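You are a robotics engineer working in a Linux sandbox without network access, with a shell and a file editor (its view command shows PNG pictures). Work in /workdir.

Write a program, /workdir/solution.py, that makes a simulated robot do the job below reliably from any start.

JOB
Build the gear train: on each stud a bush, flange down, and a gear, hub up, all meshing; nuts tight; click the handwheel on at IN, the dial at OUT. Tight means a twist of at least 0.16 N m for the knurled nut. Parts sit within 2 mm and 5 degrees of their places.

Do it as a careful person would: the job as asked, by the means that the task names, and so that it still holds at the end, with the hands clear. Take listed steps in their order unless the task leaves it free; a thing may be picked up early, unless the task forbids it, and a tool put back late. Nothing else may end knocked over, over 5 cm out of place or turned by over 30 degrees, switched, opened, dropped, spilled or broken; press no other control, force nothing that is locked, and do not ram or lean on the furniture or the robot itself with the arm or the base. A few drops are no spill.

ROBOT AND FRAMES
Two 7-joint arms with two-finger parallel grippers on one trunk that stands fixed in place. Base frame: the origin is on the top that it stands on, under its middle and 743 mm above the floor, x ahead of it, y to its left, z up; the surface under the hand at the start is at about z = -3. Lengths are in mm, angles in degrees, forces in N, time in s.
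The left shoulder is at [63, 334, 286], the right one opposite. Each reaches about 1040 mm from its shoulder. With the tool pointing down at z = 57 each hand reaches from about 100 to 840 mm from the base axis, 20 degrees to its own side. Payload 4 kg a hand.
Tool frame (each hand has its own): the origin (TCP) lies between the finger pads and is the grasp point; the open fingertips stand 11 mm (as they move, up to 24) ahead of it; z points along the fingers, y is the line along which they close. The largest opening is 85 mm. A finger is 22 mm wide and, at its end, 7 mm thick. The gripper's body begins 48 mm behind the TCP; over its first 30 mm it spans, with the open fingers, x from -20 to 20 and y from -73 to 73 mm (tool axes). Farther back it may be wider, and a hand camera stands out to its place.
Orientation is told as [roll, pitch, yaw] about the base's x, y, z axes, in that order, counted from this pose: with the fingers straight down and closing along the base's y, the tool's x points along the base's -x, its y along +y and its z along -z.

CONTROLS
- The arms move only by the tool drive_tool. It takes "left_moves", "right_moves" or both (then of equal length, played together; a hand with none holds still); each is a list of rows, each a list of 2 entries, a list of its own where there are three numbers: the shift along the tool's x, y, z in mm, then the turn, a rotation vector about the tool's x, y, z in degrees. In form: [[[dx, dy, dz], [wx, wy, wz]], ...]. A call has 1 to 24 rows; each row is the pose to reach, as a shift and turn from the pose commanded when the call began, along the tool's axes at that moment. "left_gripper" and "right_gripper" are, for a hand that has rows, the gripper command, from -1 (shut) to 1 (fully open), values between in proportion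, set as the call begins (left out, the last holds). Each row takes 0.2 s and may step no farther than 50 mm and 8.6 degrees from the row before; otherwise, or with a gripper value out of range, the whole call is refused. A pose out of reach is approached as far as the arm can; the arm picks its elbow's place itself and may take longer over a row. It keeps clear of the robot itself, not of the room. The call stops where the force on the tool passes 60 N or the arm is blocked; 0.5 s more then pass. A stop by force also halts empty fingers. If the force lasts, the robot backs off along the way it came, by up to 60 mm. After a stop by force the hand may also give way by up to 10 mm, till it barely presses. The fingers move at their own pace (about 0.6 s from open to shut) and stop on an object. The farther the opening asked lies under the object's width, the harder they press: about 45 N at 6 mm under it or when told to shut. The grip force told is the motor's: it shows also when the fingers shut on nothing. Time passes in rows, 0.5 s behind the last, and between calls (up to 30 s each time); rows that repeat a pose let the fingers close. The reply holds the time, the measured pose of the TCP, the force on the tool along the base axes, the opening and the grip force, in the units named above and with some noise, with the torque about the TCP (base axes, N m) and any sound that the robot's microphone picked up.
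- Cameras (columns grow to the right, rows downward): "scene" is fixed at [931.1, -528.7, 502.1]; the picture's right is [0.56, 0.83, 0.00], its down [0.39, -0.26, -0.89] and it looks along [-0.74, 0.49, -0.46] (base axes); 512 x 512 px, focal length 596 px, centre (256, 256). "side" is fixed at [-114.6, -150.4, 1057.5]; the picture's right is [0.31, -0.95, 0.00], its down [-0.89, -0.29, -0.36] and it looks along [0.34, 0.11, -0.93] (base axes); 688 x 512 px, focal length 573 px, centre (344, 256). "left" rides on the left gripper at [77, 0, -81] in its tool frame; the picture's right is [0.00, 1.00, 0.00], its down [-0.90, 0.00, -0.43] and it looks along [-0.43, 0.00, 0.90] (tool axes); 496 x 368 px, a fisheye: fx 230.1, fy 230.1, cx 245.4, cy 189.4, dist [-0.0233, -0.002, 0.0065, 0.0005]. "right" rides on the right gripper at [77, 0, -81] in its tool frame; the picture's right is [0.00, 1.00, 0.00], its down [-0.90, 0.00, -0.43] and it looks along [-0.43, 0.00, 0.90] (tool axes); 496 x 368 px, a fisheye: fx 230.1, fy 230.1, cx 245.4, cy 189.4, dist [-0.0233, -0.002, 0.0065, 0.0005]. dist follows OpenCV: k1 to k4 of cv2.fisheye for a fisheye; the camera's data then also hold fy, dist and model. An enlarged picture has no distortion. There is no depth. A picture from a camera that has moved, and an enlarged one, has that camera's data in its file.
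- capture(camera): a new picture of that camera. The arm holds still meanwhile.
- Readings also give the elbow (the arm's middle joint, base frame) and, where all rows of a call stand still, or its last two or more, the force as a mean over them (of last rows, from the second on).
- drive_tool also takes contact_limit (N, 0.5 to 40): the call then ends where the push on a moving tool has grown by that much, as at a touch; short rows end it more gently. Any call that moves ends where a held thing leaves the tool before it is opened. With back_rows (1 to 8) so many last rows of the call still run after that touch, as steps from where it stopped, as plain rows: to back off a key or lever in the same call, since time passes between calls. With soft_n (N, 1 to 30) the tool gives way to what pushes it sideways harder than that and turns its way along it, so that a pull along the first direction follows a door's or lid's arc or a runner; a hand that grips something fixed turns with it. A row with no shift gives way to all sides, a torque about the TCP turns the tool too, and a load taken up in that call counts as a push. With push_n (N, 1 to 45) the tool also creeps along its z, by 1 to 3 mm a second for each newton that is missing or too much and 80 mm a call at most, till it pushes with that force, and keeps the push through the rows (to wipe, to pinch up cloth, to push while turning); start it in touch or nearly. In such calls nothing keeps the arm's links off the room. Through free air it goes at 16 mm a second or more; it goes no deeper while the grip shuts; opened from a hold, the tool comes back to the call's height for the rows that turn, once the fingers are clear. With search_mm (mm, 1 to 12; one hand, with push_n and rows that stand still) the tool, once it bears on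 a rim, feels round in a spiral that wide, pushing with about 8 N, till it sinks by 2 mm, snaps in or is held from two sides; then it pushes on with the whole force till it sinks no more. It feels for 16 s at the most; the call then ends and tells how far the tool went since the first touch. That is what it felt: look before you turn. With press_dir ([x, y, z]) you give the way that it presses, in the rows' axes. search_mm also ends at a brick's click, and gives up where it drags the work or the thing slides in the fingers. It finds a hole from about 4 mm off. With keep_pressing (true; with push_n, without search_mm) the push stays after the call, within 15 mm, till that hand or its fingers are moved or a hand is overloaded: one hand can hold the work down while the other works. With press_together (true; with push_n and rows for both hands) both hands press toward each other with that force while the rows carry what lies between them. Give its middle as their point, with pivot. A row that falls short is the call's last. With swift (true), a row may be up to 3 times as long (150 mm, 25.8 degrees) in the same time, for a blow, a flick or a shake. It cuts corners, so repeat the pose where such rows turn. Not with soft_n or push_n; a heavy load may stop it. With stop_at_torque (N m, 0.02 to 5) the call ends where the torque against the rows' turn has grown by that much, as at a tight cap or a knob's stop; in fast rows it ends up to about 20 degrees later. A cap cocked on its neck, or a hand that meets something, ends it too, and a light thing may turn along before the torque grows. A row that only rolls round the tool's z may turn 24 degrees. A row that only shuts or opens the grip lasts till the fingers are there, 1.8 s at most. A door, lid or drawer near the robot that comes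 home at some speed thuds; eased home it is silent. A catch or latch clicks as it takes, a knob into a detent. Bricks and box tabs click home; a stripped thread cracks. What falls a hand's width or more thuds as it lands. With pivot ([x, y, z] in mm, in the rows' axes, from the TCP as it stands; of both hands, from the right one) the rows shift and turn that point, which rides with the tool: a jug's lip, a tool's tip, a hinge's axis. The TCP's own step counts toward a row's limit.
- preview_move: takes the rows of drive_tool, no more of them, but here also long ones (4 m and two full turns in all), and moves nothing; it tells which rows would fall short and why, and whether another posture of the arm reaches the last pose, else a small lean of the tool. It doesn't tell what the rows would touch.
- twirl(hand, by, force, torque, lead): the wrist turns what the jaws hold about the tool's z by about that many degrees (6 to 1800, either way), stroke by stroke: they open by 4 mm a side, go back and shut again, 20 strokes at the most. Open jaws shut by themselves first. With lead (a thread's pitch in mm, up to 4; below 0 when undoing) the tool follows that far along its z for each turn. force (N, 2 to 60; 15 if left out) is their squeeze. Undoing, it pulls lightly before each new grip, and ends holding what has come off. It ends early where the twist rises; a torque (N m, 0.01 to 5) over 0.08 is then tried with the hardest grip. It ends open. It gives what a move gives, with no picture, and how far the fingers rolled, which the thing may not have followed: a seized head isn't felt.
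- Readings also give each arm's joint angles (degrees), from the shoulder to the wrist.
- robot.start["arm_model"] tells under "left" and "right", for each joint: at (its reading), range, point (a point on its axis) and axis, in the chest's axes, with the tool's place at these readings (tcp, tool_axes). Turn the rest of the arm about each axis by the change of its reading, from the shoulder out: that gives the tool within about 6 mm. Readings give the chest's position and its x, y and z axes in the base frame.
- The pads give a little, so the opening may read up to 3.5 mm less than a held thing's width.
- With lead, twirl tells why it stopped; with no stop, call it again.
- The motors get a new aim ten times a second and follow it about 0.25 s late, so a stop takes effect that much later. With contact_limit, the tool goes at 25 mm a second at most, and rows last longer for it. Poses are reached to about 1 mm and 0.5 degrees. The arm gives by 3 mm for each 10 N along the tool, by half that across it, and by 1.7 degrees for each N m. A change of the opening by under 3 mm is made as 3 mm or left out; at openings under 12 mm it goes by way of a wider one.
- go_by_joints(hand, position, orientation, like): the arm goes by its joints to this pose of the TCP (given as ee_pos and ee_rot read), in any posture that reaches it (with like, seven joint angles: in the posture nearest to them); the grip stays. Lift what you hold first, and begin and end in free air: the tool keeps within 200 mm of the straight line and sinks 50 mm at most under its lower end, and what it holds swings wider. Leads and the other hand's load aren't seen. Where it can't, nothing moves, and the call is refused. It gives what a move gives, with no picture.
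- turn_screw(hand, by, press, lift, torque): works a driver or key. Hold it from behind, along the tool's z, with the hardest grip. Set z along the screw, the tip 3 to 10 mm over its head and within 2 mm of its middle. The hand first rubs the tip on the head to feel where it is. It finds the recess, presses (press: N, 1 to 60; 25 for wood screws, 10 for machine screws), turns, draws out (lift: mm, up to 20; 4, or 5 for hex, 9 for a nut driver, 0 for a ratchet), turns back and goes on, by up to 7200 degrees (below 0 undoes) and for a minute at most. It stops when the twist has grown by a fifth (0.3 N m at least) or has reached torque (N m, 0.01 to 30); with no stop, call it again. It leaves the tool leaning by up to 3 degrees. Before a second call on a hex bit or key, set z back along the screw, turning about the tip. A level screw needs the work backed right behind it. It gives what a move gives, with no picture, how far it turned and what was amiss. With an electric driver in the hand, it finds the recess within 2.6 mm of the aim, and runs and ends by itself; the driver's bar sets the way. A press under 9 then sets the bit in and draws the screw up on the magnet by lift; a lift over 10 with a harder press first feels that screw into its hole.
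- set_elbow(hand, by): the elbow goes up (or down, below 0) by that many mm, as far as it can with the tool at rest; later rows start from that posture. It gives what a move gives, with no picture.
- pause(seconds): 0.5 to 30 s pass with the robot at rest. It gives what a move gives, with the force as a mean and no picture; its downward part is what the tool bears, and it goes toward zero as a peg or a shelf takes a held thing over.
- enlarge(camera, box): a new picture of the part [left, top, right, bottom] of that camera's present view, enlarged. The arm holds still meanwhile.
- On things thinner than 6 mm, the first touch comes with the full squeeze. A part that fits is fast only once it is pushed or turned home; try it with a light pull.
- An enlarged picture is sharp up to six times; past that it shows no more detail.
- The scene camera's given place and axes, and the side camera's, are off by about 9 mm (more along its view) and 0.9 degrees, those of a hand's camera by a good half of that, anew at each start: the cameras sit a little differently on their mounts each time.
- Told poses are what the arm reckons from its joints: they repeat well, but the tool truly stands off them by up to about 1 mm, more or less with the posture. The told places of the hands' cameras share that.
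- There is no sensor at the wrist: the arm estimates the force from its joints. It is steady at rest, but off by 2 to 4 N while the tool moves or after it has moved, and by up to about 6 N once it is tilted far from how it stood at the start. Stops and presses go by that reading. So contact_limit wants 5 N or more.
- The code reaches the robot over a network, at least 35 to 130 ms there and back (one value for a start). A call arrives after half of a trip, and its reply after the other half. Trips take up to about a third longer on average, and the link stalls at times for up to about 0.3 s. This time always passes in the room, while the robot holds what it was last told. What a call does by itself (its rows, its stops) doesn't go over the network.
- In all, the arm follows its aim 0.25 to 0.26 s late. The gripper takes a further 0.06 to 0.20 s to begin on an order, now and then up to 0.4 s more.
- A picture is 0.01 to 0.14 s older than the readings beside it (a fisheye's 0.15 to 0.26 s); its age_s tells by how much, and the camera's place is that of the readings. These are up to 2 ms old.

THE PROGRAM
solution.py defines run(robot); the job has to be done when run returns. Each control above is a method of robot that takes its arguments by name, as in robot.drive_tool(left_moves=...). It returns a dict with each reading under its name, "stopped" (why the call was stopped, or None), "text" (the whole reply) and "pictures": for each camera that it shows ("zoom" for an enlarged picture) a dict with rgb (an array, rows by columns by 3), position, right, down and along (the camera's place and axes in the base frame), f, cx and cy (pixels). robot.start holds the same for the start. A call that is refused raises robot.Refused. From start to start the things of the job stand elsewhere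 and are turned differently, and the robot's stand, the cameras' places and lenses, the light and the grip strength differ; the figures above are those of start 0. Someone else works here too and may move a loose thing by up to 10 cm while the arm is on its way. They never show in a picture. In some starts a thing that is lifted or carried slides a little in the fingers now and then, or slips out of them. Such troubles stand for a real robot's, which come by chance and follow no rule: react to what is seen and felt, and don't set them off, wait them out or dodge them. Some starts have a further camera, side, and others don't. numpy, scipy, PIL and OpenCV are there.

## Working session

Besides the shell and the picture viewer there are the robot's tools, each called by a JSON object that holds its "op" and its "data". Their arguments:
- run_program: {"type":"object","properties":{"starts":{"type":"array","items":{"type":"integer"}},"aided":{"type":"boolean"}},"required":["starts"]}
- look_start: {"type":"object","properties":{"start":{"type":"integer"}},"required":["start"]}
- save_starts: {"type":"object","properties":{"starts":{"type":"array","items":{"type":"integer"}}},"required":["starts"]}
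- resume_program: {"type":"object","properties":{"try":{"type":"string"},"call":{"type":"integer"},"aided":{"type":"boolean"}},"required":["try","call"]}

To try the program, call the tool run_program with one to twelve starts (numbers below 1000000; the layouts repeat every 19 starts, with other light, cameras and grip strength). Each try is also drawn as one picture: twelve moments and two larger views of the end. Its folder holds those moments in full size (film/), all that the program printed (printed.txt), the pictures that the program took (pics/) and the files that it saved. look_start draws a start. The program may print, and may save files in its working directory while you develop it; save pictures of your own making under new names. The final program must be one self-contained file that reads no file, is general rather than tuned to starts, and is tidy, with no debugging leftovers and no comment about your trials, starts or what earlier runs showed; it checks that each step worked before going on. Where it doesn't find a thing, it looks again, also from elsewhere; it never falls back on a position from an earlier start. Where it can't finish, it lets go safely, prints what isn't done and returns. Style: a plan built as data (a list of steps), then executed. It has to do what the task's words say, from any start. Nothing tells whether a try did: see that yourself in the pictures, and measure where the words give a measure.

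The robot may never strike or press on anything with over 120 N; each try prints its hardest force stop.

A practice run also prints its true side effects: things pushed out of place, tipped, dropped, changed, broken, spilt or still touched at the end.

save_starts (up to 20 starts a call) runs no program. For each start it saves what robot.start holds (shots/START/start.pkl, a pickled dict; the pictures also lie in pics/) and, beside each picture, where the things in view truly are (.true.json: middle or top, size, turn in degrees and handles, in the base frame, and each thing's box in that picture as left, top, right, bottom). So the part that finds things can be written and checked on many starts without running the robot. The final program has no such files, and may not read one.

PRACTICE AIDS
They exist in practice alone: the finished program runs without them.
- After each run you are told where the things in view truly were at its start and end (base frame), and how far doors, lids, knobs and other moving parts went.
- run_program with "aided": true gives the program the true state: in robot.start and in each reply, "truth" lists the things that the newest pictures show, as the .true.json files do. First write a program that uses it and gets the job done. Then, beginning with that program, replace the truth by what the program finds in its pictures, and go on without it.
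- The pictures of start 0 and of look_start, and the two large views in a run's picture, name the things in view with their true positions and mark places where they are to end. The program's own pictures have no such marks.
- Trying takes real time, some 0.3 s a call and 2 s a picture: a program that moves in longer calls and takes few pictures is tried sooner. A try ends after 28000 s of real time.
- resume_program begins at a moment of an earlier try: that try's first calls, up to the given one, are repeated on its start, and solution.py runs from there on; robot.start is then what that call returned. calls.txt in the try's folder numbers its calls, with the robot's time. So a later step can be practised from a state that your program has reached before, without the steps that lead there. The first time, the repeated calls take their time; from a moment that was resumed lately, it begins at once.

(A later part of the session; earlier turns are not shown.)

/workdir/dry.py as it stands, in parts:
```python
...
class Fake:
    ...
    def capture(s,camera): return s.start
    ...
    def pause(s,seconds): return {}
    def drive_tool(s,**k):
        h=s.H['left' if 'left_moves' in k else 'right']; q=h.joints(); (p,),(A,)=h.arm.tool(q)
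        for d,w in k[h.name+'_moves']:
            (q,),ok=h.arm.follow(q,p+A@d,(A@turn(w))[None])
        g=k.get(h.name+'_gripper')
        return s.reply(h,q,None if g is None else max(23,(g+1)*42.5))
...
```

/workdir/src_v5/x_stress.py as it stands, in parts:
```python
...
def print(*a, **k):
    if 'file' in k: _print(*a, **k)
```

{"op": "run_program", "data": {"starts": [200,201,202,203,204,205,206,207,208,209,210,211]}}

```text
start 200: the program ran to its end; ended at 2001 s after 970 calls; force stops 0; side effects: none; picture: runs/033_start200/film.png
truly, at the start (base frame, mm): gear bush middle [541.0, 364.0, 6.0], turned 74.0 degrees; smallest train gear middle [244.0, -157.0, 4.0], turned -9.0 degrees; gear bush middle [558.0, 118.0, 6.0], turned 56.0 degrees; large train gear middle [62.0, -179.0, 4.0], turned -88.0 degrees; gear bush middle [544.0, 302.0, 6.0], turned -119.0 degrees; small train gear middle [367.0, 417.0, 4.0], turned 176.0 degrees; gear bush middle [135.0, 95.0, 6.0], turned 48.0 degrees; largest train gear middle [634.0, 523.0, 4.0], turned 4.0 degrees; gear bush middle [495.0, 146.0, 6.0], turned 23.0 degrees; medium train gear middle [222.0, 252.0, 4.0], turned -32.0 degrees; knurled nut middle [405.0, -76.0, 2.0], turned -168.0 degrees; knurled nut middle [387.0, -122.0, 2.0], turned -10.0 degrees; knurled nut middle [204.0, 185.0, 2.0], turned 115.0 degrees; handwheel middle [621.0, 82.0, 15.0], turned 29.0 degrees; dial middle [293.0, -111.0, 4.0], turned 41.0 degrees
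truly, at the end (base frame, mm): gear bush middle [300.0, 88.0, 30.0], turned 32.0 degrees; smallest train gear middle [411.0, 229.0, 31.0], turned 54.0 degrees; gear bush middle [401.0, 186.0, 30.0], turned 62.0 degrees; large train gear middle [401.0, 186.0, 31.0], turned -7.0 degrees; gear bush middle [349.0, 116.0, 30.0], turned -166.0 degrees; small train gear middle [356.0, 168.0, 31.0], turned -89.0 degrees; gear bush middle [356.0, 168.0, 30.0], turned 38.0 degrees; largest train gear middle [349.0, 116.0, 31.0], turned -31.0 degrees; gear bush middle [411.0, 229.0, 30.0], turned 42.0 degrees; medium train gear middle [300.0, 88.0, 31.0], turned -33.0 degrees; knurled nut middle [356.0, 168.0, 50.0], turned -166.0 degrees; knurled nut middle [349.0, 116.0, 50.0], turned 6.0 degrees; knurled nut middle [401.0, 186.0, 50.0], turned -32.0 degrees; handwheel middle [411.0, 229.0, 57.0], turned -63.0 degrees; dial middle [300.0, 88.0, 46.0], turned 41.0 degrees
bush on stud 5: the bush is not in the fingers any more
gear in mesh on stud 3: the small gear is not in the fingers any more
handwheel clicked on at IN: the handwheel is not in the fingers any more
The gear train is built.

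start 201: the program ran to its end; ended at 1824 s after 939 calls; force stops 0; side effects: none; picture: runs/033_start201/film.png
truly, at the start (base frame, mm): gear bush middle [224.0, -59.0, 12.0], turned -66.0 degrees; smallest train gear middle [547.0, -139.0, 10.0], turned -15.0 degrees; gear bush middle [227.0, 184.0, 12.0], turned -107.0 degrees; large train gear middle [446.0, -189.0, 10.0], turned -127.0 degrees; gear bush middle [371.0, 120.0, 12.0], turned -35.0 degrees; small train gear middle [105.0, -16.0, 10.0], turned 109.0 degrees; gear bush middle [642.0, -208.0, 12.0], turned 97.0 degrees; largest train gear middle [43.0, -112.0, 10.0], turned 112.0 degrees; gear bush middle [395.0, -88.0, 12.0], turned 13.0 degrees; medium train gear middle [588.0, 292.0, 10.0], turned -116.0 degrees; knurled nut middle [88.0, 81.0, 7.0], turned 170.0 degrees; knurled nut middle [518.0, 143.0, 7.0], turned 175.0 degrees; knurled nut middle [571.0, 99.0, 7.0], turned -146.0 degrees; handwheel middle [94.0, 180.0, 21.0], turned -85.0 degrees; dial middle [628.0, 107.0, 9.0], turned 166.0 degrees
truly, at the end (base frame, mm): gear bush middle [388.0, 1.0, 35.0], turned -57.0 degrees; smallest train gear middle [306.0, 7.0, 37.0], turned 27.0 degrees; gear bush middle [434.0, 27.0, 35.0], turned -123.0 degrees; large train gear middle [347.0, 26.0, 37.0], turned -45.0 degrees; gear bush middle [346.0, 26.0, 35.0], turned -44.0 degrees; small train gear middle [388.0, 1.0, 37.0], turned 140.0 degrees; gear bush middle [486.0, 5.0, 36.0], turned 124.0 degrees; largest train gear middle [434.0, 27.0, 37.0], turned -123.0 degrees; gear bush middle [306.0, 7.0, 36.0], turned 10.0 degrees; medium train gear middle [486.0, 5.0, 37.0], turned 178.0 degrees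; knurled nut middle [434.0, 27.0, 56.0], turned 113.0 degrees; knurled nut middle [346.0, 25.0, 56.0], turned 156.0 degrees; knurled nut middle [388.0, 1.0, 56.0], turned 172.0 degrees; handwheel middle [306.0, 7.0, 63.0], turned -56.0 degrees; dial middle [486.0, 5.0, 51.0], turned -164.0 degrees
gear in mesh on stud 2: the large gear is not in the fingers any more
gear in mesh on stud 3: the small gear is not in the fingers any more
gear in mesh on stud 4: the largest gear is not in the fingers any more
The gear train is built.

start 202: the program ran to its end; ended at 1431 s after 772 calls; force stops 0; side effects: none; picture: runs/033_start202/film.png
truly, at the start (base frame, mm): gear bush middle [44.0, 194.0, 7.0], turned -7.0 degrees; smallest train gear middle [430.0, -460.0, 5.0], turned 78.0 degrees; gear bush middle [120.0, 165.0, 7.0], turned -120.0 degrees; large train gear middle [452.0, -347.0, 5.0], turned 128.0 degrees; gear bush middle [227.0, 150.0, 7.0], turned -165.0 degrees; small train gear middle [103.0, 93.0, 5.0], turned -147.0 degrees; gear bush middle [555.0, -287.0, 7.0], turned -178.0 degrees; largest train gear middle [256.0, 270.0, 5.0], turned 116.0 degrees; gear bush middle [595.0, -85.0, 7.0], turned -147.0 degrees; medium train gear middle [415.0, -36.0, 5.0], turned 123.0 degrees; knurled nut middle [248.0, 67.0, 2.0], turned -66.0 degrees; knurled nut middle [92.0, -71.0, 2.0], turned 80.0 degrees; knurled nut middle [496.0, -256.0, 2.0], turned 103.0 degrees; handwheel middle [12.0, -167.0, 16.0], turned -33.0 degrees; dial middle [514.0, -98.0, 4.0], turned -140.0 degrees
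truly, at the end (base frame, mm): gear bush middle [348.0, -198.0, 31.0], turned -67.0 degrees; smallest train gear middle [228.0, -65.0, 32.0], turned -173.0 degrees; gear bush middle [329.0, -145.0, 31.0], turned 167.0 degrees; large train gear middle [269.0, -82.0, 32.0], turned -160.0 degrees; gear bush middle [227.0, -65.0, 31.0], turned 154.0 degrees; small train gear middle [279.0, -130.0, 32.0], turned 98.0 degrees; gear bush middle [269.0, -83.0, 31.0], turned -119.0 degrees; largest train gear middle [329.0, -145.0, 32.0], turned 120.0 degrees; gear bush middle [279.0, -130.0, 31.0], turned -108.0 degrees; medium train gear middle [349.0, -198.0, 32.0], turned 106.0 degrees; knurled nut middle [268.0, -82.0, 51.0], turned -66.0 degrees; knurled nut middle [279.0, -130.0, 51.0], turned 95.0 degrees; knurled nut middle [329.0, -146.0, 51.0], turned 120.0 degrees; handwheel middle [228.0, -65.0, 58.0], turned 42.0 degrees; dial middle [349.0, -198.0, 46.0], turned -170.0 degrees
nut tight on stud 3: the nut is not home yet
The gear train is built.

start 203: the program ran to its end; ended at 1811 s after 933 calls; force stops 0; side effects: none; picture: runs/033_start203/film.png
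truly, at the start (base frame, mm): gear bush middle [458.0, 228.0, 11.0], turned -97.0 degrees; smallest train gear middle [200.0, 63.0, 9.0], turned 79.0 degrees; gear bush middle [254.0, 324.0, 11.0], turned 165.0 degrees; large train gear middle [461.0, -100.0, 9.0], turned -155.0 degrees; gear bush middle [396.0, 531.0, 11.0], turned -73.0 degrees; small train gear middle [240.0, 171.0, 9.0], turned -65.0 degrees; gear bush middle [580.0, -165.0, 11.0], turned -78.0 degrees; largest train gear middle [372.0, 399.0, 9.0], turned 173.0 degrees; gear bush middle [287.0, -153.0, 11.0], turned -9.0 degrees; medium train gear middle [134.0, -135.0, 9.0], turned 134.0 degrees; knurled nut middle [335.0, 469.0, 7.0], turned -19.0 degrees; knurled nut middle [566.0, 155.0, 7.0], turned -132.0 degrees; knurled nut middle [275.0, -49.0, 7.0], turned -108.0 degrees; handwheel middle [587.0, 404.0, 20.0], turned 162.0 degrees; dial middle [516.0, 52.0, 9.0], turned 87.0 degrees; calculator middle [667.0, -366.0, 9.0], turned -98.0 degrees
truly, at the end (base frame, mm): gear bush middle [342.0, 234.0, 35.0], turned -76.0 degrees; smallest train gear middle [343.0, 234.0, 36.0], turned 54.0 degrees; gear bush middle [363.0, 194.0, 35.0], turned 146.0 degrees; large train gear middle [363.0, 194.0, 36.0], turned -123.0 degrees; gear bush middle [348.0, 54.0, 35.0], turned -148.0 degrees; small train gear middle [340.0, 151.0, 36.0], turned -178.0 degrees; gear bush middle [368.0, 107.0, 35.0], turned -42.0 degrees; largest train gear middle [368.0, 107.0, 36.0], turned 92.0 degrees; gear bush middle [340.0, 151.0, 35.0], turned 20.0 degrees; medium train gear middle [348.0, 53.0, 36.0], turned -116.0 degrees; knurled nut middle [368.0, 107.0, 55.0], turned -123.0 degrees; knurled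 nut middle [363.0, 194.0, 55.0], turned -87.0 degrees; knurled nut middle [340.0, 151.0, 55.0], turned -116.0 degrees; handwheel middle [343.0, 234.0, 62.0], turned 162.0 degrees; dial middle [348.0, 53.0, 51.0], turned 132.0 degrees
nut tight on stud 2: the nut is not in the fingers any more
The gear train is built.

start 204: the program ran to its end; ended at 1616 s after 844 calls; force stops 0; side effects: none; picture: runs/033_start204/film.png
truly, at the start (base frame, mm): gear bush middle [83.0, 192.0, 6.0], turned -73.0 degrees; smallest train gear middle [308.0, -234.0, 4.0], turned -137.0 degrees; gear bush middle [523.0, 291.0, 6.0], turned -124.0 degrees; large train gear middle [152.0, -64.0, 4.0], turned 41.0 degrees; gear bush middle [304.0, 461.0, 6.0], turned 39.0 degrees; small train gear middle [516.0, 193.0, 4.0], turned -79.0 degrees; gear bush middle [545.0, -137.0, 6.0], turned 89.0 degrees; largest train gear middle [383.0, 425.0, 4.0], turned -4.0 degrees; gear bush middle [382.0, -116.0, 6.0], turned -76.0 degrees; medium train gear middle [557.0, -44.0, 4.0], turned -98.0 degrees; knurled nut middle [486.0, -123.0, 2.0], turned 119.0 degrees; knurled nut middle [437.0, -74.0, 2.0], turned 79.0 degrees; knurled nut middle [368.0, -54.0, 2.0], turned 17.0 degrees; handwheel middle [185.0, 369.0, 15.0], turned -17.0 degrees; dial middle [268.0, -151.0, 4.0], turned 29.0 degrees; calculator middle [629.0, -377.0, 4.0], turned -97.0 degrees
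truly, at the end (base frame, mm): gear bush middle [293.0, 216.0, 30.0], turned -90.0 degrees; smallest train gear middle [293.0, 217.0, 31.0], turned -141.0 degrees; gear bush middle [292.0, 134.0, 30.0], turned -140.0 degrees; large train gear middle [314.0, 177.0, 31.0], turned 53.0 degrees; gear bush middle [320.0, 90.0, 30.0], turned -29.0 degrees; small train gear middle [293.0, 134.0, 31.0], turned -163.0 degrees; gear bush middle [302.0, 36.0, 30.0], turned 125.0 degrees; largest train gear middle [321.0, 90.0, 31.0], turned -44.0 degrees; gear bush middle [314.0, 177.0, 30.0], turned -49.0 degrees; medium train gear middle [302.0, 37.0, 31.0], turned -22.0 degrees; knurled nut middle [321.0, 90.0, 50.0], turned 139.0 degrees; knurled nut middle [292.0, 134.0, 50.0], turned 80.0 degrees; knurled nut middle [314.0, 177.0, 50.0], turned 36.0 degrees; handwheel middle [293.0, 217.0, 57.0], turned -50.0 degrees; dial middle [302.0, 37.0, 46.0], turned 44.0 degrees; calculator middle [629.0, -377.0, 4.0], turned -97.0 degrees
bush on stud 3: the bush is not in the fingers any more
The gear train is built.

start 205: the program ran to its end; ended at 1443 s after 737 calls; force stops 0; side effects: none; picture: runs/033_start205/film.png
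truly, at the start (base frame, mm): gear bush middle [498.0, 223.0, 5.0], turned 64.0 degrees; smallest train gear middle [188.0, -55.0, 4.0], turned -35.0 degrees; gear bush middle [603.0, 207.0, 5.0], turned -67.0 degrees; large train gear middle [198.0, -168.0, 4.0], turned 81.0 degrees; gear bush middle [461.0, 285.0, 5.0], turned -31.0 degrees; small train gear middle [564.0, 431.0, 4.0], turned 0.0 degrees; gear bush middle [234.0, 73.0, 5.0], turned 144.0 degrees; largest train gear middle [321.0, 494.0, 4.0], turned 130.0 degrees; gear bush middle [261.0, -252.0, 5.0], turned 19.0 degrees; medium train gear middle [453.0, -95.0, 4.0], turned 50.0 degrees; knurled nut middle [464.0, -27.0, 1.0], turned 140.0 degrees; knurled nut middle [243.0, 123.0, 1.0], turned -157.0 degrees; knurled nut middle [195.0, 160.0, 1.0], turned 57.0 degrees; handwheel middle [140.0, 257.0, 15.0], turned 140.0 degrees; dial middle [161.0, -249.0, 3.0], turned 77.0 degrees
truly, at the end (base frame, mm): gear bush middle [366.0, 145.0, 29.0], turned 46.0 degrees; smallest train gear middle [350.0, 187.0, 31.0], turned 13.0 degrees; gear bush middle [361.0, 58.0, 29.0], turned -96.0 degrees; large train gear middle [366.0, 145.0, 30.0], turned 122.0 degrees; gear bush middle [338.0, 105.0, 29.0], turned -59.0 degrees; small train gear middle [339.0, 105.0, 30.0], turned -100.0 degrees; gear bush middle [350.0, 187.0, 29.0], turned 146.0 degrees; largest train gear middle [362.0, 58.0, 30.0], turned 55.0 degrees; gear bush middle [336.0, 8.0, 29.0], turned 47.0 degrees; medium train gear middle [336.0, 7.0, 31.0], turned 37.0 degrees; knurled nut middle [361.0, 58.0, 50.0], turned 129.0 degrees; knurled nut middle [366.0, 145.0, 50.0], turned 131.0 degrees; knurled nut middle [338.0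, 105.0, 50.0], turned 75.0 degrees; handwheel middle [350.0, 187.0, 57.0], turned 110.0 degrees; dial middle [336.0, 7.0, 45.0], turned 123.0 degrees
The gear train is built.

start 206: the program ran to its end; ended at 2311 s after 1072 calls; force stops 0; side effects: none; picture: runs/033_start206/film.png
truly, at the start (base frame, mm): gear bush middle [465.0, 362.0, 6.0], turned -46.0 degrees; smallest train gear middle [162.0, 170.0, 4.0], turned -141.0 degrees; gear bush middle [126.0, 228.0, 6.0], turned 178.0 degrees; large train gear middle [556.0, 98.0, 4.0], turned -7.0 degrees; gear bush middle [456.0, 309.0, 6.0], turned 130.0 degrees; small train gear middle [368.0, 435.0, 4.0], turned -14.0 degrees; gear bush middle [309.0, -109.0, 6.0], turned 63.0 degrees; largest train gear middle [157.0, 451.0, 4.0], turned 9.0 degrees; gear bush middle [231.0, -57.0, 6.0], turned 147.0 degrees; medium train gear middle [234.0, -202.0, 4.0], turned -103.0 degrees; knurled nut middle [332.0, -15.0, 2.0], turned -14.0 degrees; knurled nut middle [169.0, 264.0, 2.0], turned -154.0 degrees; knurled nut middle [500.0, 274.0, 2.0], turned 176.0 degrees; handwheel middle [550.0, 421.0, 15.0], turned -100.0 degrees; dial middle [220.0, 101.0, 4.0], turned 13.0 degrees; pen pot middle [690.0, 714.0, 43.0], turned -92.0 degrees
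truly, at the end (base frame, mm): gear bush middle [348.0, 279.0, 30.0], turned 26.0 degrees; smallest train gear middle [348.0, 279.0, 31.0], turned -161.0 degrees; gear bush middle [365.0, 238.0, 30.0], turned 149.0 degrees; large train gear middle [365.0, 238.0, 31.0], turned 5.0 degrees; gear bush middle [339.0, 197.0, 30.0], turned 70.0 degrees; small train gear middle [339.0, 197.0, 31.0], turned -3.0 degrees; gear bush middle [340.0, 99.0, 30.0], turned 76.0 degrees; largest train gear middle [363.0, 150.0, 31.0], turned 19.0 degrees; gear bush middle [363.0, 150.0, 30.0], turned 176.0 degrees; medium train gear middle [340.0, 99.0, 31.0], turned -61.0 degrees; knurled nut middle [339.0, 197.0, 50.0], turned -1.0 degrees; knurled nut middle [365.0, 237.0, 50.0], turned 149.0 degrees; knurled nut middle [363.0, 150.0, 50.0], turned 42.0 degrees; handwheel middle [348.0, 279.0, 57.0], turned -145.0 degrees; dial middle [340.0, 99.0, 46.0], turned -3.0 degrees
bush on stud 1: the bush is not in the fingers any more
bush on stud 1: the bush is not between the fingers
nut tight on stud 2: the nut is not in the fingers any more
nut tight on stud 4: the nut is not home yet
The gear train is built.

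start 207: the program ran to its end; ended at 1459 s after 738 calls; force stops 0; side effects: none; picture: runs/033_start207/film.png
truly, at the start (base frame, mm): gear bush middle [513.0, 101.0, 11.0], turned -91.0 degrees; smallest train gear middle [383.0, -194.0, 10.0], turned -130.0 degrees; gear bush middle [598.0, 222.0, 11.0], turned 140.0 degrees; large train gear middle [231.0, -206.0, 10.0], turned 45.0 degrees; gear bush middle [440.0, 472.0, 11.0], turned -137.0 degrees; small train gear middle [602.0, 89.0, 10.0], turned 59.0 degrees; gear bush middle [276.0, -132.0, 11.0], turned 109.0 degrees; largest train gear middle [481.0, 345.0, 10.0], turned -50.0 degrees; gear bush middle [93.0, 192.0, 11.0], turned -85.0 degrees; medium train gear middle [169.0, 229.0, 10.0], turned -2.0 degrees; knurled nut middle [471.0, 142.0, 7.0], turned -14.0 degrees; knurled nut middle [562.0, 300.0, 7.0], turned -47.0 degrees; knurled nut middle [313.0, -43.0, 7.0], turned 117.0 degrees; handwheel middle [715.0, 302.0, 21.0], turned 67.0 degrees; dial middle [520.0, -38.0, 9.0], turned 16.0 degrees; calculator middle [238.0, -422.0, 9.0], turned -142.0 degrees
truly, at the end (base frame, mm): gear bush middle [421.0, 234.0, 35.0], turned -73.0 degrees; smallest train gear middle [422.0, 234.0, 37.0], turned -71.0 degrees; gear bush middle [409.0, 192.0, 35.0], turned 122.0 degrees; large train gear middle [409.0, 192.0, 37.0], turned 122.0 degrees; gear bush middle [300.0, 101.0, 35.0], turned 147.0 degrees; small train gear middle [363.0, 177.0, 37.0], turned 25.0 degrees; gear bush middle [352.0, 126.0, 35.0], turned 124.0 degrees; largest train gear middle [352.0, 126.0, 37.0], turned -51.0 degrees; gear bush middle [362.0, 177.0, 35.0], turned -126.0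 degrees; medium train gear middle [300.0, 101.0, 37.0], turned -15.0 degrees; knurled nut middle [408.0, 192.0, 56.0], turned -99.0 degrees; knurled nut middle [351.0, 126.0, 56.0], turned -94.0 degrees; knurled nut middle [362.0, 177.0, 56.0], turned 127.0 degrees; handwheel middle [422.0, 234.0, 63.0], turned 8.0 degrees; dial middle [300.0, 101.0, 51.0], turned 16.0 degrees
The gear train is built.

start 208: the program ran to its end; ended at 1639 s after 799 calls; force stops 0; side effects: none; picture: runs/033_start208/film.png
truly, at the start (base frame, mm): gear bush middle [53.0, 196.0, 10.0], turned 0.0 degrees; smallest train gear middle [667.0, 75.0, 9.0], turned -100.0 degrees; gear bush middle [194.0, 139.0, 10.0], turned 55.0 degrees; large train gear middle [658.0, -123.0, 9.0], turned 97.0 degrees; gear bush middle [542.0, -101.0, 10.0], turned 16.0 degrees; small train gear middle [315.0, -184.0, 9.0], turned -150.0 degrees; gear bush middle [633.0, -187.0, 10.0], turned -44.0 degrees; largest train gear middle [124.0, 23.0, 9.0], turned -97.0 degrees; gear bush middle [474.0, 112.0, 10.0], turned -168.0 degrees; medium train gear middle [478.0, 237.0, 9.0], turned -56.0 degrees; knurled nut middle [107.0, 186.0, 6.0], turned 76.0 degrees; knurled nut middle [283.0, 197.0, 6.0], turned 40.0 degrees; knurled nut middle [682.0, 155.0, 6.0], turned -114.0 degrees; handwheel middle [80.0, 120.0, 20.0], turned 78.0 degrees; dial middle [574.0, 309.0, 8.0], turned 119.0 degrees
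truly, at the end (base frame, mm): gear bush middle [512.0, 5.0, 34.0], turned -77.0 degrees; smallest train gear middle [332.0, 9.0, 36.0], turned -117.0 degrees; gear bush middle [414.0, 2.0, 34.0], turned 22.0 degrees; large train gear middle [373.0, 27.0, 35.0], turned 135.0 degrees; gear bush middle [372.0, 27.0, 34.0], turned 38.0 degrees; small train gear middle [414.0, 1.0, 35.0], turned 176.0 degrees; gear bush middle [460.0, 27.0, 34.0], turned -14.0 degrees; largest train gear middle [460.0, 27.0, 35.0], turned -22.0 degrees; gear bush middle [332.0, 9.0, 34.0], turned -156.0 degrees; medium train gear middle [512.0, 5.0, 36.0], turned -122.0 degrees; knurled nut middle [460.0, 27.0, 55.0], turned 19.0 degrees; knurled nut middle [373.0, 27.0, 55.0], turned -61.0 degrees; knurled nut middle [414.0, 2.0, 55.0], turned -158.0 degrees; handwheel middle [332.0, 9.0, 62.0], turned 48.0 degrees; dial middle [512.0, 5.0, 50.0], turned 59.0 degrees
gear in mesh on stud 4: the largest gear is not where it was
The gear train is built.

start 209: the program ran to its end; ended at 1773 s after 876 calls; force stops 0; side effects: none; picture: runs/033_start209/film.png
truly, at the start (base frame, mm): gear bush middle [152.0, 267.0, 3.0], turned 147.0 degrees; smallest train gear middle [453.0, 83.0, 1.0], turned 63.0 degrees; gear bush middle [223.0, 150.0, 3.0], turned 73.0 degrees; large train gear middle [211.0, -224.0, 1.0], turned -168.0 degrees; gear bush middle [390.0, -198.0, 3.0], turned -125.0 degrees; small train gear middle [301.0, 241.0, 1.0], turned -14.0 degrees; gear bush middle [490.0, -99.0, 3.0], turned -126.0 degrees; largest train gear middle [119.0, 156.0, 1.0], turned -126.0 degrees; gear bush middle [567.0, -91.0, 3.0], turned 100.0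 degrees; medium train gear middle [466.0, -364.0, 1.0], turned -121.0 degrees; knurled nut middle [55.0, -73.0, -2.0], turned -68.0 degrees; knurled nut middle [464.0, -213.0, -2.0], turned 24.0 degrees; knurled nut middle [513.0, -287.0, -2.0], turned 156.0 degrees; handwheel middle [-101.0, 2.0, 12.0], turned 149.0 degrees; dial middle [421.0, 3.0, 0.0], turned 88.0 degrees
truly, at the end (base frame, mm): gear bush middle [289.0, -45.0, 27.0], turned 118.0 degrees; smallest train gear middle [176.0, 17.0, 28.0], turned 1.0 degrees; gear bush middle [176.0, 17.0, 27.0], turned 90.0 degrees; large train gear middle [219.0, 7.0, 28.0], turned -105.0 degrees; gear bush middle [219.0, 8.0, 27.0], turned -82.0 degrees; small train gear middle [237.0, -37.0, 28.0], turned -43.0 degrees; gear bush middle [237.0, -37.0, 27.0], turned -80.0 degrees; largest train gear middle [289.0, -44.0, 28.0], turned -137.0 degrees; gear bush middle [317.0, -94.0, 27.0], turned 131.0 degrees; medium train gear middle [317.0, -94.0, 28.0], turned -69.0 degrees; knurled nut middle [219.0, 7.0, 47.0], turned -35.0 degrees; knurled nut middle [237.0, -38.0, 47.0], turned -67.0 degrees; knurled nut middle [289.0, -45.0, 47.0], turned -173.0 degrees; handwheel middle [176.0, 17.0, 54.0], turned 133.0 degrees; dial middle [317.0, -94.0, 43.0], turned 88.0 degrees; pen pot middle [22.0, 550.0, 39.0], turned -38.0 degrees
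gear in mesh on stud 1: the smallest gear is not between the fingers
The gear train is built.

start 210: the program ran to its end; ended at 1581 s after 812 calls; force stops 0; side effects: none; picture: runs/033_start210/film.png
truly, at the start (base frame, mm): gear bush middle [46.0, 186.0, 4.0], turned 27.0 degrees; smallest train gear middle [235.0, -345.0, 3.0], turned 60.0 degrees; gear bush middle [128.0, 197.0, 4.0], turned 1.0 degrees; large train gear middle [382.0, -194.0, 3.0], turned -104.0 degrees; gear bush middle [368.0, 407.0, 4.0], turned -32.0 degrees; small train gear middle [288.0, 288.0, 3.0], turned -88.0 degrees; gear bush middle [112.0, -173.0, 4.0], turned -124.0 degrees; largest train gear middle [432.0, 121.0, 3.0], turned 43.0 degrees; gear bush middle [357.0, -341.0, 4.0], turned -76.0 degrees; medium train gear middle [435.0, -6.0, 3.0], turned 103.0 degrees; knurled nut middle [82.0, 115.0, 0.0], turned -47.0 degrees; knurled nut middle [367.0, -34.0, 0.0], turned -55.0 degrees; knurled nut middle [370.0, -115.0, 0.0], turned 42.0 degrees; handwheel middle [508.0, 228.0, 14.0], turned 156.0 degrees; dial middle [469.0, -146.0, 2.0], turned 61.0 degrees; calculator middle [593.0, -456.0, 2.0], turned -96.0 degrees
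truly, at the end (base frame, mm): gear bush middle [271.0, 93.0, 28.0], turned 7.0 degrees; smallest train gear middle [249.0, 132.0, 30.0], turned 32.0 degrees; gear bush middle [249.0, 132.0, 28.0], turned -13.0 degrees; large train gear middle [271.0, 93.0, 30.0], turned -121.0 degrees; gear bush middle [279.0, 6.0, 28.0], turned -92.0 degrees; small train gear middle [249.0, 50.0, 30.0], turned -174.0 degrees; gear bush middle [249.0, 50.0, 28.0], turned -114.0 degrees; largest train gear middle [279.0, 7.0, 30.0], turned 48.0 degrees; gear bush middle [261.0, -48.0, 28.0], turned -17.0 degrees; medium train gear middle [261.0, -47.0, 30.0], turned 97.0 degrees; knurled nut middle [249.0, 50.0, 49.0], turned -58.0 degrees; knurled nut middle [271.0, 93.0, 49.0], turned 37.0 degrees; knurled nut middle [278.0, 6.0, 49.0], turned 21.0 degrees; handwheel middle [249.0, 132.0, 56.0], turned 95.0 degrees; dial middle [261.0, -47.0, 44.0], turned 105.0 degrees; pen pot middle [543.0, 603.0, 41.0], turned -86.0 degrees
gear in mesh on stud 3: the small gear is not in the fingers any more
The gear train is built.

start 211: the program ran to its end; ended at 1709 s after 840 calls; force stops 0; side effects: none; picture: runs/033_start211/film.png
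truly, at the start (base frame, mm): gear bush middle [53.0, 249.0, 4.0], turned -64.0 degrees; smallest train gear middle [362.0, -387.0, 2.0], turned 108.0 degrees; gear bush middle [259.0, 118.0, 4.0], turned -130.0 degrees; large train gear middle [426.0, -294.0, 2.0], turned 58.0 degrees; gear bush middle [123.0, -71.0, 4.0], turned -32.0 degrees; small train gear middle [3.0, -98.0, 2.0], turned 148.0 degrees; gear bush middle [222.0, -216.0, 4.0], turned 154.0 degrees; largest train gear middle [102.0, 117.0, 2.0], turned -150.0 degrees; gear bush middle [462.0, -227.0, 4.0], turned -48.0 degrees; medium train gear middle [565.0, -283.0, 2.0], turned 105.0 degrees; knurled nut middle [530.0, 32.0, 0.0], turned -51.0 degrees; knurled nut middle [373.0, 9.0, 0.0], turned -11.0 degrees; knurled nut middle [339.0, 114.0, 0.0], turned -112.0 degrees; handwheel middle [169.0, 221.0, 13.0], turned 30.0 degrees; dial middle [553.0, -54.0, 2.0], turned 41.0 degrees
truly, at the end (base frame, mm): gear bush middle [368.0, -163.0, 28.0], turned 171.0 degrees; smallest train gear middle [230.0, -47.0, 29.0], turned -176.0 degrees; gear bush middle [341.0, -113.0, 28.0], turned -177.0 degrees; large train gear middle [273.0, -59.0, 29.0], turned 109.0 degrees; gear bush middle [273.0, -59.0, 28.0], turned -18.0 degrees; small train gear middle [290.0, -105.0, 29.0], turned 138.0 degrees; gear bush middle [230.0, -48.0, 28.0], turned 154.0 degrees; largest train gear middle [342.0, -113.0, 29.0], turned 140.0 degrees; gear bush middle [289.0, -104.0, 28.0], turned -64.0 degrees; medium train gear middle [368.0, -163.0, 29.0], turned 141.0 degrees; knurled nut middle [290.0, -104.0, 48.0], turned 175.0 degrees; knurled nut middle [273.0, -59.0, 48.0], turned -39.0 degrees;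 knurled nut middle [341.0, -113.0, 48.0], turned -126.0 degrees; handwheel middle [230.0, -47.0, 55.0], turned 15.0 degrees; dial middle [368.0, -163.0, 44.0], turned 41.0 degrees
nut tight on stud 3: the nut is not where it was
The gear train is built.
```

```bash
cd /workdir && cp solution.py final_v1.py; ls runs/033_start202; for r in 202 206; do echo $r; awk '{d=$2-p; p=$2; if($4=="twirl")f=1; if(f){ if($4==l && $4!="twirl"){n++} else {if(n>1)printf "x%d",n; printf " %s", ($4=="twirl"? "\n"$1":TWIRL("d")" : substr($4,1,1)); n=1}; l=$4}}' runs/033_start$r/calls.txt | cut -c1-200; echo; done; ls runs/033_start202/pics | tail -30 | paste -sd' '
```

```text
calls.txt
film
film.png
pics
printed.txt
solution.py
202
 
534:TWIRL(60.8) d 
536:TWIRL(70.1) d 
538:TWIRL(48.6) d p dx20 p e d gx6 p d p e dx3 p e dx2 g p d p e dx4 
590:TWIRL(61.5) d 
592:TWIRL(70.1) d 
594:TWIRL(37.7) d p dx23 p e d g p d p e dx5 
633:TWIRL(11.1) d p dx14 p e dx2 gx5 p d p e dx3 p e dx2 g p d p e dx4 
679:TWIRL(61.5) d 
681:TWIRL(70.4) d 
683:TWIRL(38.9) d p dx16 p e d gx6 p d p e dx3 p e dx2 gx4 p d p e dx8 p e d g p d p e dx3 p e dx2 gx3 p d p e dx10 p e d

206
 
824:TWIRL(71.8) d 
826:TWIRL(69.9) d 
828:TWIRL(36.6) d p dx23 p e d g p d p e dx3 p e dx2 g p d p e dx4 
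878:TWIRL(60.7) d 
880:TWIRL(70.4) d 
882:TWIRL(49) d p dx12 p e d g p d p e dx3 p e dx2 g p d p e dx4 
921:TWIRL(62) d 
923:TWIRL(70.5) d 
925:TWIRL(38) d p dx23 p e d g p d p e dx5 
964:TWIRL(10.9) d p dx23 p e dx2 gx2 p d p e dx3 p e dx2 gx6 p d p e dx9 p e d gx6 p d p e dx3 p e dx2 gx4 p d p e dx10 p e d

672_zoom.json 672_zoom.png 678_zoom.json 678_zoom.png 702_zoom.json 702_zoom.png 714_zoom.json 714_zoom.png 719_zoom.json 719_zoom.png 726_zoom.json 726_zoom.png 757_zoom.json 757_zoom.png 769_zoom.json 769_zoom.png 774_zoom.json 774_zoom.png 784_zoom.json 784_zoom.png 794_zoom.json 794_zoom.png 800_zoom.json 800_zoom.png 805_zoom.json 805_zoom.png 814_zoom.json 814_zoom.png 827_zoom.json 827_zoom.png
```

```bash
cd /workdir && grep -h -E "twirl|proof|on stud nut" runs/023_start10[01]/log.txt | cut -c1-260 | head -26; grep -h "proof" runs/023*/log.txt | sed -E 's/.*proof [-0-9.]+ \[([^]]*)\].*/\1/' | awk '{printf "%d ",NF}'
```

```text
[749 1086s]    twirl {'fingers rolled': 920.0, 'strokes': 6}
[749 1086s] twirl [-0.48 -0.86 30.98] 30.62 174.8 []
[751 1156s]    twirl {'fingers rolled': 880.0, 'strokes': 6}
[751 1156s] twirl [-1.18  0.24 30.83] 27.56 162.6 []
[753 1204s]    twirl {'stopped': 'the twist at the wrist rose to the torque asked for', 'fingers rolled': 373.0, 'strokes': 5}
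[753 1204s] twirl [-0.88 -0.16 28.83] 26.27 43.1 []
[774 1221s] proof -0.03 [0.05 0.2  0.11 0.29 0.21 0.22 0.18 0.25 0.27 0.07 0.27 0.19 0.2  0.26 0.24 0.09 0.25 0.26] []
[780 1226s] on stud nut [-1.03  0.61 23.25] 0.64 []
[807 1326s]    twirl {'fingers rolled': 870.0, 'strokes': 6}
[807 1326s] twirl [-0.8  -1.24 29.93] 30.16 176.0 []
[809 1396s]    twirl {'fingers rolled': 880.0, 'strokes': 6}
[809 1396s] twirl [-1.2  -1.34 30.09] 27.11 160.9 []
[811 1446s]    twirl {'stopped': 'the twist at the wrist rose to the torque asked for', 'fingers rolled': 399.0, 'strokes': 5}
[811 1446s] twirl [-0.7  -0.54 29.77] 25.72 21.9 []
[819 1452s] proof -0.1 [-0.13  0.3   0.29  0.33  0.34] []
[825 1457s] on stud nut [-1.19  0.19 22.75] 0.66 []
[856 1566s]    twirl {'fingers rolled': 880.0, 'strokes': 6}
[856 1566s] twirl [-1.25  0.11 29.83] 30.56 165.1 []
[858 1637s]    twirl {'fingers rolled': 900.0, 'strokes': 6}
[858 1637s] twirl [-1.25 -0.09 30.66] 27.44 165.9 []
[860 1685s]    twirl {'stopped': 'the twist at the wrist rose to the torque asked for', 'fingers rolled': 373.0, 'strokes': 5}
[860 1685s] twirl [-0.75  0.11 28.55] 26.14 45.0 []
[878 1699s] proof -0.17 [-0.09  0.11  0.24  0.19  0.23  0.05  0.27  0.2   0.25  0.26  0.24  0.42  0.25  0.38  0.38] []
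[884 1705s] on stud nut [-1.01  0.97 23.75] 0.71 []
[602 850s]    twirl {'stops so far': '1, the hardest at 60 N', 'fingers rolled': 900.0, 'strokes': 6}
[602 850s] twirl [-0.45 -0.16 27.28] 28.97 -173.8 []
18 5 15 4 16 18 13 18 18 18 7 11 18 18 18 2 17 15 8 18 18 18 18 18 4 7 8 18 8 15 16 5 18 18 18 18 
```

```bash
cd /workdir && grep -l "proof" runs/*/log.txt | cut -d_ -f1 | uniq -c; f=$(grep -l "proof.*urled" runs/*/log.txt | tail -5); grep -h -B1 "proof" $f | grep -v '^--' | sed -E 's/\(\[[^]]*\]\), //g; s/ +/ /g' | cut -c1-250 | head -30
```

```text
     10 runs/016
      1 runs/020
     11 runs/022
     12 runs/023
[849 1508s] twirl [-0.49 0.77 27.87] 24.5 -91.2 [('rain gear', 0, 26.0), ('gear bush', 0, 18.0), ('urled nut', 0, -142.0)]
[870 1525s] proof -0.09 [0.22 0.11 0.15 0.22 0.21 0.2 0.24 0.2 0.33 0.22 0.19 0.31 0.23 0.26 0.11 0.38 0.11 0.3 ] [('rain gear', 0, 25.0), ('gear bush', 0, 17.0), ('urled nut', 0, -145.0)]
[1030 2071s] twirl [-0.08 0.35 27.23] 24.84 -51.1 [('gear bush', 0, -38.0), ('rain gear', 0, 112.0), ('urled nut', 0, 89.0)]
[1051 2088s] proof -0.28 [0.14 0.07 0.26 0.19 0.29 0.09 0.25 0.04 0.13 0.3 0.21 0.2 0.33 0.25 0.23 0.36 0.26 0.36] [('gear bush', 0, -39.0), ('rain gear', 0, 111.0), ('urled nut', 0, 87.0)]
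[898 1641s] drive_tool {'hardest press of base, trunk or arm so far': '84 N', 'stops so far': 1}
[898 1641s] proof -0.07 [0.28 0.19 0.38 0.06 0.34 0.22 0.27 0.13 0.36 0.22 0.43 0.35] [('rain gear', 0, -155.0), ('gear bush', 0, -79.0), ('urled nut', 0, -40.0)]
[1012 2048s] drive_tool {'hardest press of base, trunk or arm so far': '84 N', 'stops so far': 1}
[1012 2048s] proof -0.03 [0.03 0.12 0.33 0.26 0.27 0.11 0.19 0.4 0.22 0.28 0.2 0.38 0.16 0.3 0.18 0.28 0.3 0.13] [('rain gear', 0, -98.0), ('gear bush', 0, -98.0), ('urled nut', 0, 14.0)]
[1072 2290s] drive_tool {'hardest press of base, trunk or arm so far': '84 N', 'stops so far': 1}
[1072 2290s] proof 0.1 [-0.08 0.11 0.2 0.12 0.15 0.22 0.31 0.1 0.23 0.26 0.24 0.38 0.17 0.2 0.32 0.19 0.37 0.28] [('gear bush', 0, 123.0), ('rain gear', 0, -139.0), ('urled nut', 0, -125.0)]
[953 1733s] twirl [ 0.01 -0.28 27.52] 24.5 118.9 [('gear bush', 0, -43.0), ('rain gear', 0, 138.0), ('urled nut', 0, -80.0)]
[972 1750s] proof 0.28 [0.25 0.12 0.27 0.3 0.16 0.1 0.28 0.18 0.05 0.32 0.27 0.29 0.35 0.1 0.38 0.33] [('gear bush', 0, -43.0), ('rain gear', 0, 137.0), ('urled nut', 0, -82.0)]
[1012 1987s] twirl [ 0.34 0.21 27.01] 25.27 -59.8 [('rain gear', 0, 60.0), ('gear bush', 0, 120.0), ('urled nut', 0, -147.0)]
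[1033 2005s] proof 0.07 [0.12 0.2 0.18 0.1 0.22 0.33 0.18 0.14 0.24 0.19 0.24 0.3 0.13 0.31 0.19 0.19 0.29 0.18] [('rain gear', 0, 59.0), ('gear bush', 0, 119.0), ('urled nut', 0, -150.0)]
[1172 2494s] twirl [-0.09 0.34 27.06] 25.02 -52.6 [('gear bush', 0, -58.0), ('rain gear', 0, 2.0), ('urled nut', 0, 171.0)]
[1183 2504s] proof -0.01 [0.13 0.14 0.29 0.28 0.17 0.28 0.31 0.33] [('gear bush', 0, -58.0), ('rain gear', 0, 2.0), ('urled nut', 0, 170.0)]
[982 1851s] twirl [-0.02 0.21 28.34] 25.11 143.6 [('rain gear', 0, 116.0), ('gear bush', 0, 27.0), ('urled nut', 0, -89.0)]
[997 1864s] proof -0.14 [0.02 0.24 0.23 0.25 0.28 0.21 0.33 0.09 0.43 0.1 0.5 0.38] [('rain gear', 0, 116.0), ('gear bush', 0, 27.0), ('urled nut', 0, -90.0)]
[1121 2347s] twirl [-0.67 0.03 28.17] 24.97 -42.6 [('rain gear', 0, -71.0), ('gear bush', 0, -41.0), ('urled nut', 0, -77.0)]
[1142 2365s] proof 0.05 [-0.04 0.1 0.16 0.22 0.19 0.05 0.16 0.2 0.21 0.23 0.12 0.16 0.19 0.1 0.3 0.2 0.25 0.2 ] [('rain gear', 0, -71.0), ('gear bush', 0, -42.0), ('urled nut', 0, -79.0)]
[1291 2870s] twirl [-0.4 -0.14 27.11] 24.94 -16.4 [('gear bush', 0, -85.0), ('rain gear', 0, -116.0), ('urled nut', 0, 43.0)]
[1306 2883s] proof -0.01 [-0.16 0.15 0.2 0.29 0.22 0.31 0.14 0.31 0.26 0.14 0.31 0.39] [('gear bush', 0, -86.0), ('rain gear', 0, -117.0), ('urled nut', 0, 41.0)]
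[1017 1935s] twirl [ 0.12 -0.14 26.38] 24.5 95.2 [('rain gear', 0, 107.0), ('gear bush', 0, 22.0), ('urled nut', 0, 156.0)]
[1038 1953s] proof 0.03 [ 0.26 0.07 0.13 0.22 0.28 0.11 0.08 0.18 0.19 0.15 -0.03 0.22 0.32 0.21 0.36 0.15 0.11 0.4 ] [('rain gear', 0, 106.0), ('gear bush', 0, 22.0), ('urled nut', 0, 153.0)]
[1216 2518s] twirl [-0.2 0.62 27.32] 24.81 -112.4 [('rain gear', 0, 153.0), ('gear bush', 0, 161.0), ('urled nut', 0, -162.0)]
[1227 2528s] proof -0.04 [0.05 0.14 0.06 0.07 0.19 0.14 0.34 0.39] [('rain gear', 0, 152.0), ('gear bush', 0, 161.0), ('urled nut', 0, -163.0)]
[1326 2919s] twirl [ 0.09 -0.1 28.08] 24.5 31.5 [('gear bush', 0, -44.0), ('rain gear', 0, 169.0), ('urled nut', 0, 73.0)]
[1333 2926s] proof -0.08 [0.45 0.18 0.46 0.5 ] [('gear bush', 0, -44.0), ('rain gear', 0, 169.0), ('urled nut', 0, 73.0)]
```

```bash
cd /workdir && cat > solution.py <<'E'
import numpy as np
def run(robot):
    s=robot.start; h=min(('left','right'),key=lambda h:s[h+'_ee_pos'][2]); L=open('log.txt','w')
    def yaw():
        o=robot.capture(camera=h); p=np.array(s[h+'_ee_pos'])
        return [t['yaw'] for t in o['truth'] if 'nut' in t['name'] and np.linalg.norm(p-t['centre'])<45]
    T=lambda t:robot.pause(seconds=t)[h+'_wrist_torque'][2]
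    for t in (.5,2,6): print(t,[T(t) for _ in range(8)],file=L)
    print(yaw(),file=L)
    o=robot.drive_tool(**{h+'_moves':[[[0,0,0],[0,0,0]]],h+'_gripper':-1}); print(o[h+'_grasp_force'],o[h+'_width'],T(4),yaw(),file=L)
    for k in range(16):
        o=robot.drive_tool(**{h+'_moves':[[[0,0,0],[0,0,1]]]}); t=[T(2) for _ in range(4)]
        print(k+1,round(np.mean(t),3),t,o[h+'_ee_rot'][2],yaw(),o.get('heard'),file=L)
        if np.mean(t)>.9: break
    robot.drive_tool(**{h+'_moves':[[[0,0,0],[0,0,0]]],h+'_gripper':-.1}); print([T(2) for _ in range(4)],yaw(),file=L); L.close()
E
```

```text
(no output)
```

{"op": "resume_program", "data": {"try": "033_start202", "call": 595, "aided": true}}

```text
start 202: the program ran to its end; ended at 1325 s after 130 calls; force stops 0; side effects: none; picture: runs/034_start202/film.png
truly, at the start (base frame, mm): gear bush middle [44.0, 194.0, 7.0], turned -7.0 degrees; smallest train gear middle [430.0, -460.0, 5.0], turned 78.0 degrees; gear bush middle [120.0, 165.0, 7.0], turned -120.0 degrees; large train gear middle [452.0, -347.0, 5.0], turned 128.0 degrees; gear bush middle [227.0, 150.0, 7.0], turned -165.0 degrees; small train gear middle [103.0, 93.0, 5.0], turned -147.0 degrees; gear bush middle [555.0, -287.0, 7.0], turned -178.0 degrees; largest train gear middle [256.0, 270.0, 5.0], turned 116.0 degrees; gear bush middle [595.0, -85.0, 7.0], turned -147.0 degrees; medium train gear middle [415.0, -36.0, 5.0], turned 123.0 degrees; knurled nut middle [248.0, 67.0, 2.0], turned -66.0 degrees; knurled nut middle [92.0, -71.0, 2.0], turned 80.0 degrees; knurled nut middle [496.0, -256.0, 2.0], turned 103.0 degrees; handwheel middle [12.0, -167.0, 16.0], turned -33.0 degrees; dial middle [514.0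, -98.0, 4.0], turned -140.0 degrees
truly, at the end (base frame, mm): gear bush middle [348.0, -199.0, 31.0], turned -67.0 degrees; smallest train gear middle [228.0, -65.0, 32.0], turned -173.0 degrees; gear bush middle [329.0, -145.0, 31.0], turned 167.0 degrees; large train gear middle [269.0, -82.0, 32.0], turned -160.0 degrees; gear bush middle [227.0, -65.0, 31.0], turned 155.0 degrees; small train gear middle [279.0, -130.0, 32.0], turned 97.0 degrees; gear bush middle [269.0, -83.0, 31.0], turned -119.0 degrees; largest train gear middle [329.0, -145.0, 32.0], turned 120.0 degrees; gear bush middle [279.0, -130.0, 31.0], turned -109.0 degrees; medium train gear middle [349.0, -199.0, 32.0], turned 106.0 degrees; knurled nut middle [268.0, -82.0, 51.0], turned -66.0 degrees; knurled nut middle [279.0, -130.0, 51.0], turned 91.0 degrees; knurled nut middle [496.0, -256.0, 2.0], turned 103.0 degrees; handwheel middle [12.0, -167.0, 16.0], turned -33.0 degrees; dial middle [514.0, -98.0, 4.0], turned -140.0 degrees
```

```bash
cd /workdir && cat runs/034_start202/log.txt; cp solution.py exp_nut.py; cp final_v1.py solution.py
```

```text
0.5 [0.2, 0.2, 0.2, 0.21, 0.2, 0.21, 0.2, 0.2]
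2 [0.2, 0.22, 0.2, 0.2, 0.21, 0.21, 0.2, 0.2]
6 [0.2, 0.21, 0.2, 0.21, 0.19, 0.19, 0.2, 0.21]
[98.0]
43.6 22.0 0.19 [98.0]
1 0.245 [0.23, 0.3, 0.26, 0.19] -7.6 [98.0] None
2 0.19 [0.29, 0.11, 0.22, 0.14] -8.5 [98.0] None
3 0.27 [0.16, 0.29, 0.3, 0.33] -9.5 [97.0] None
4 0.318 [0.22, 0.26, 0.4, 0.39] -10.4 [97.0] None
5 0.392 [0.5, 0.26, 0.48, 0.33] -11.4 [96.0] None
6 0.37 [0.46, 0.3, 0.37, 0.35] -12.3 [96.0] None
7 0.34 [0.33, 0.44, 0.3, 0.29] -13.3 [95.0] None
8 0.492 [0.44, 0.53, 0.5, 0.5] -14.2 [95.0] None
9 0.342 [0.34, 0.3, 0.38, 0.35] -15.5 [94.0] None
10 0.488 [0.43, 0.37, 0.54, 0.61] -16.3 [93.0] None
11 0.335 [0.3, 0.38, 0.33, 0.33] -17.4 [93.0] None
12 0.41 [0.43, 0.4, 0.27, 0.54] -18.2 [92.0] None
13 0.34 [0.24, 0.33, 0.37, 0.42] -19.6 [92.0] None
14 0.365 [0.49, 0.34, 0.31, 0.32] -20.3 [92.0] None
15 0.188 [0.24, 0.23, 0.14, 0.14] -21.3 [91.0] None
16 0.28 [0.38, 0.34, 0.17, 0.23] -22.6 [91.0] None
[0.33, 0.33, 0.34, 0.34] [91.0]
```

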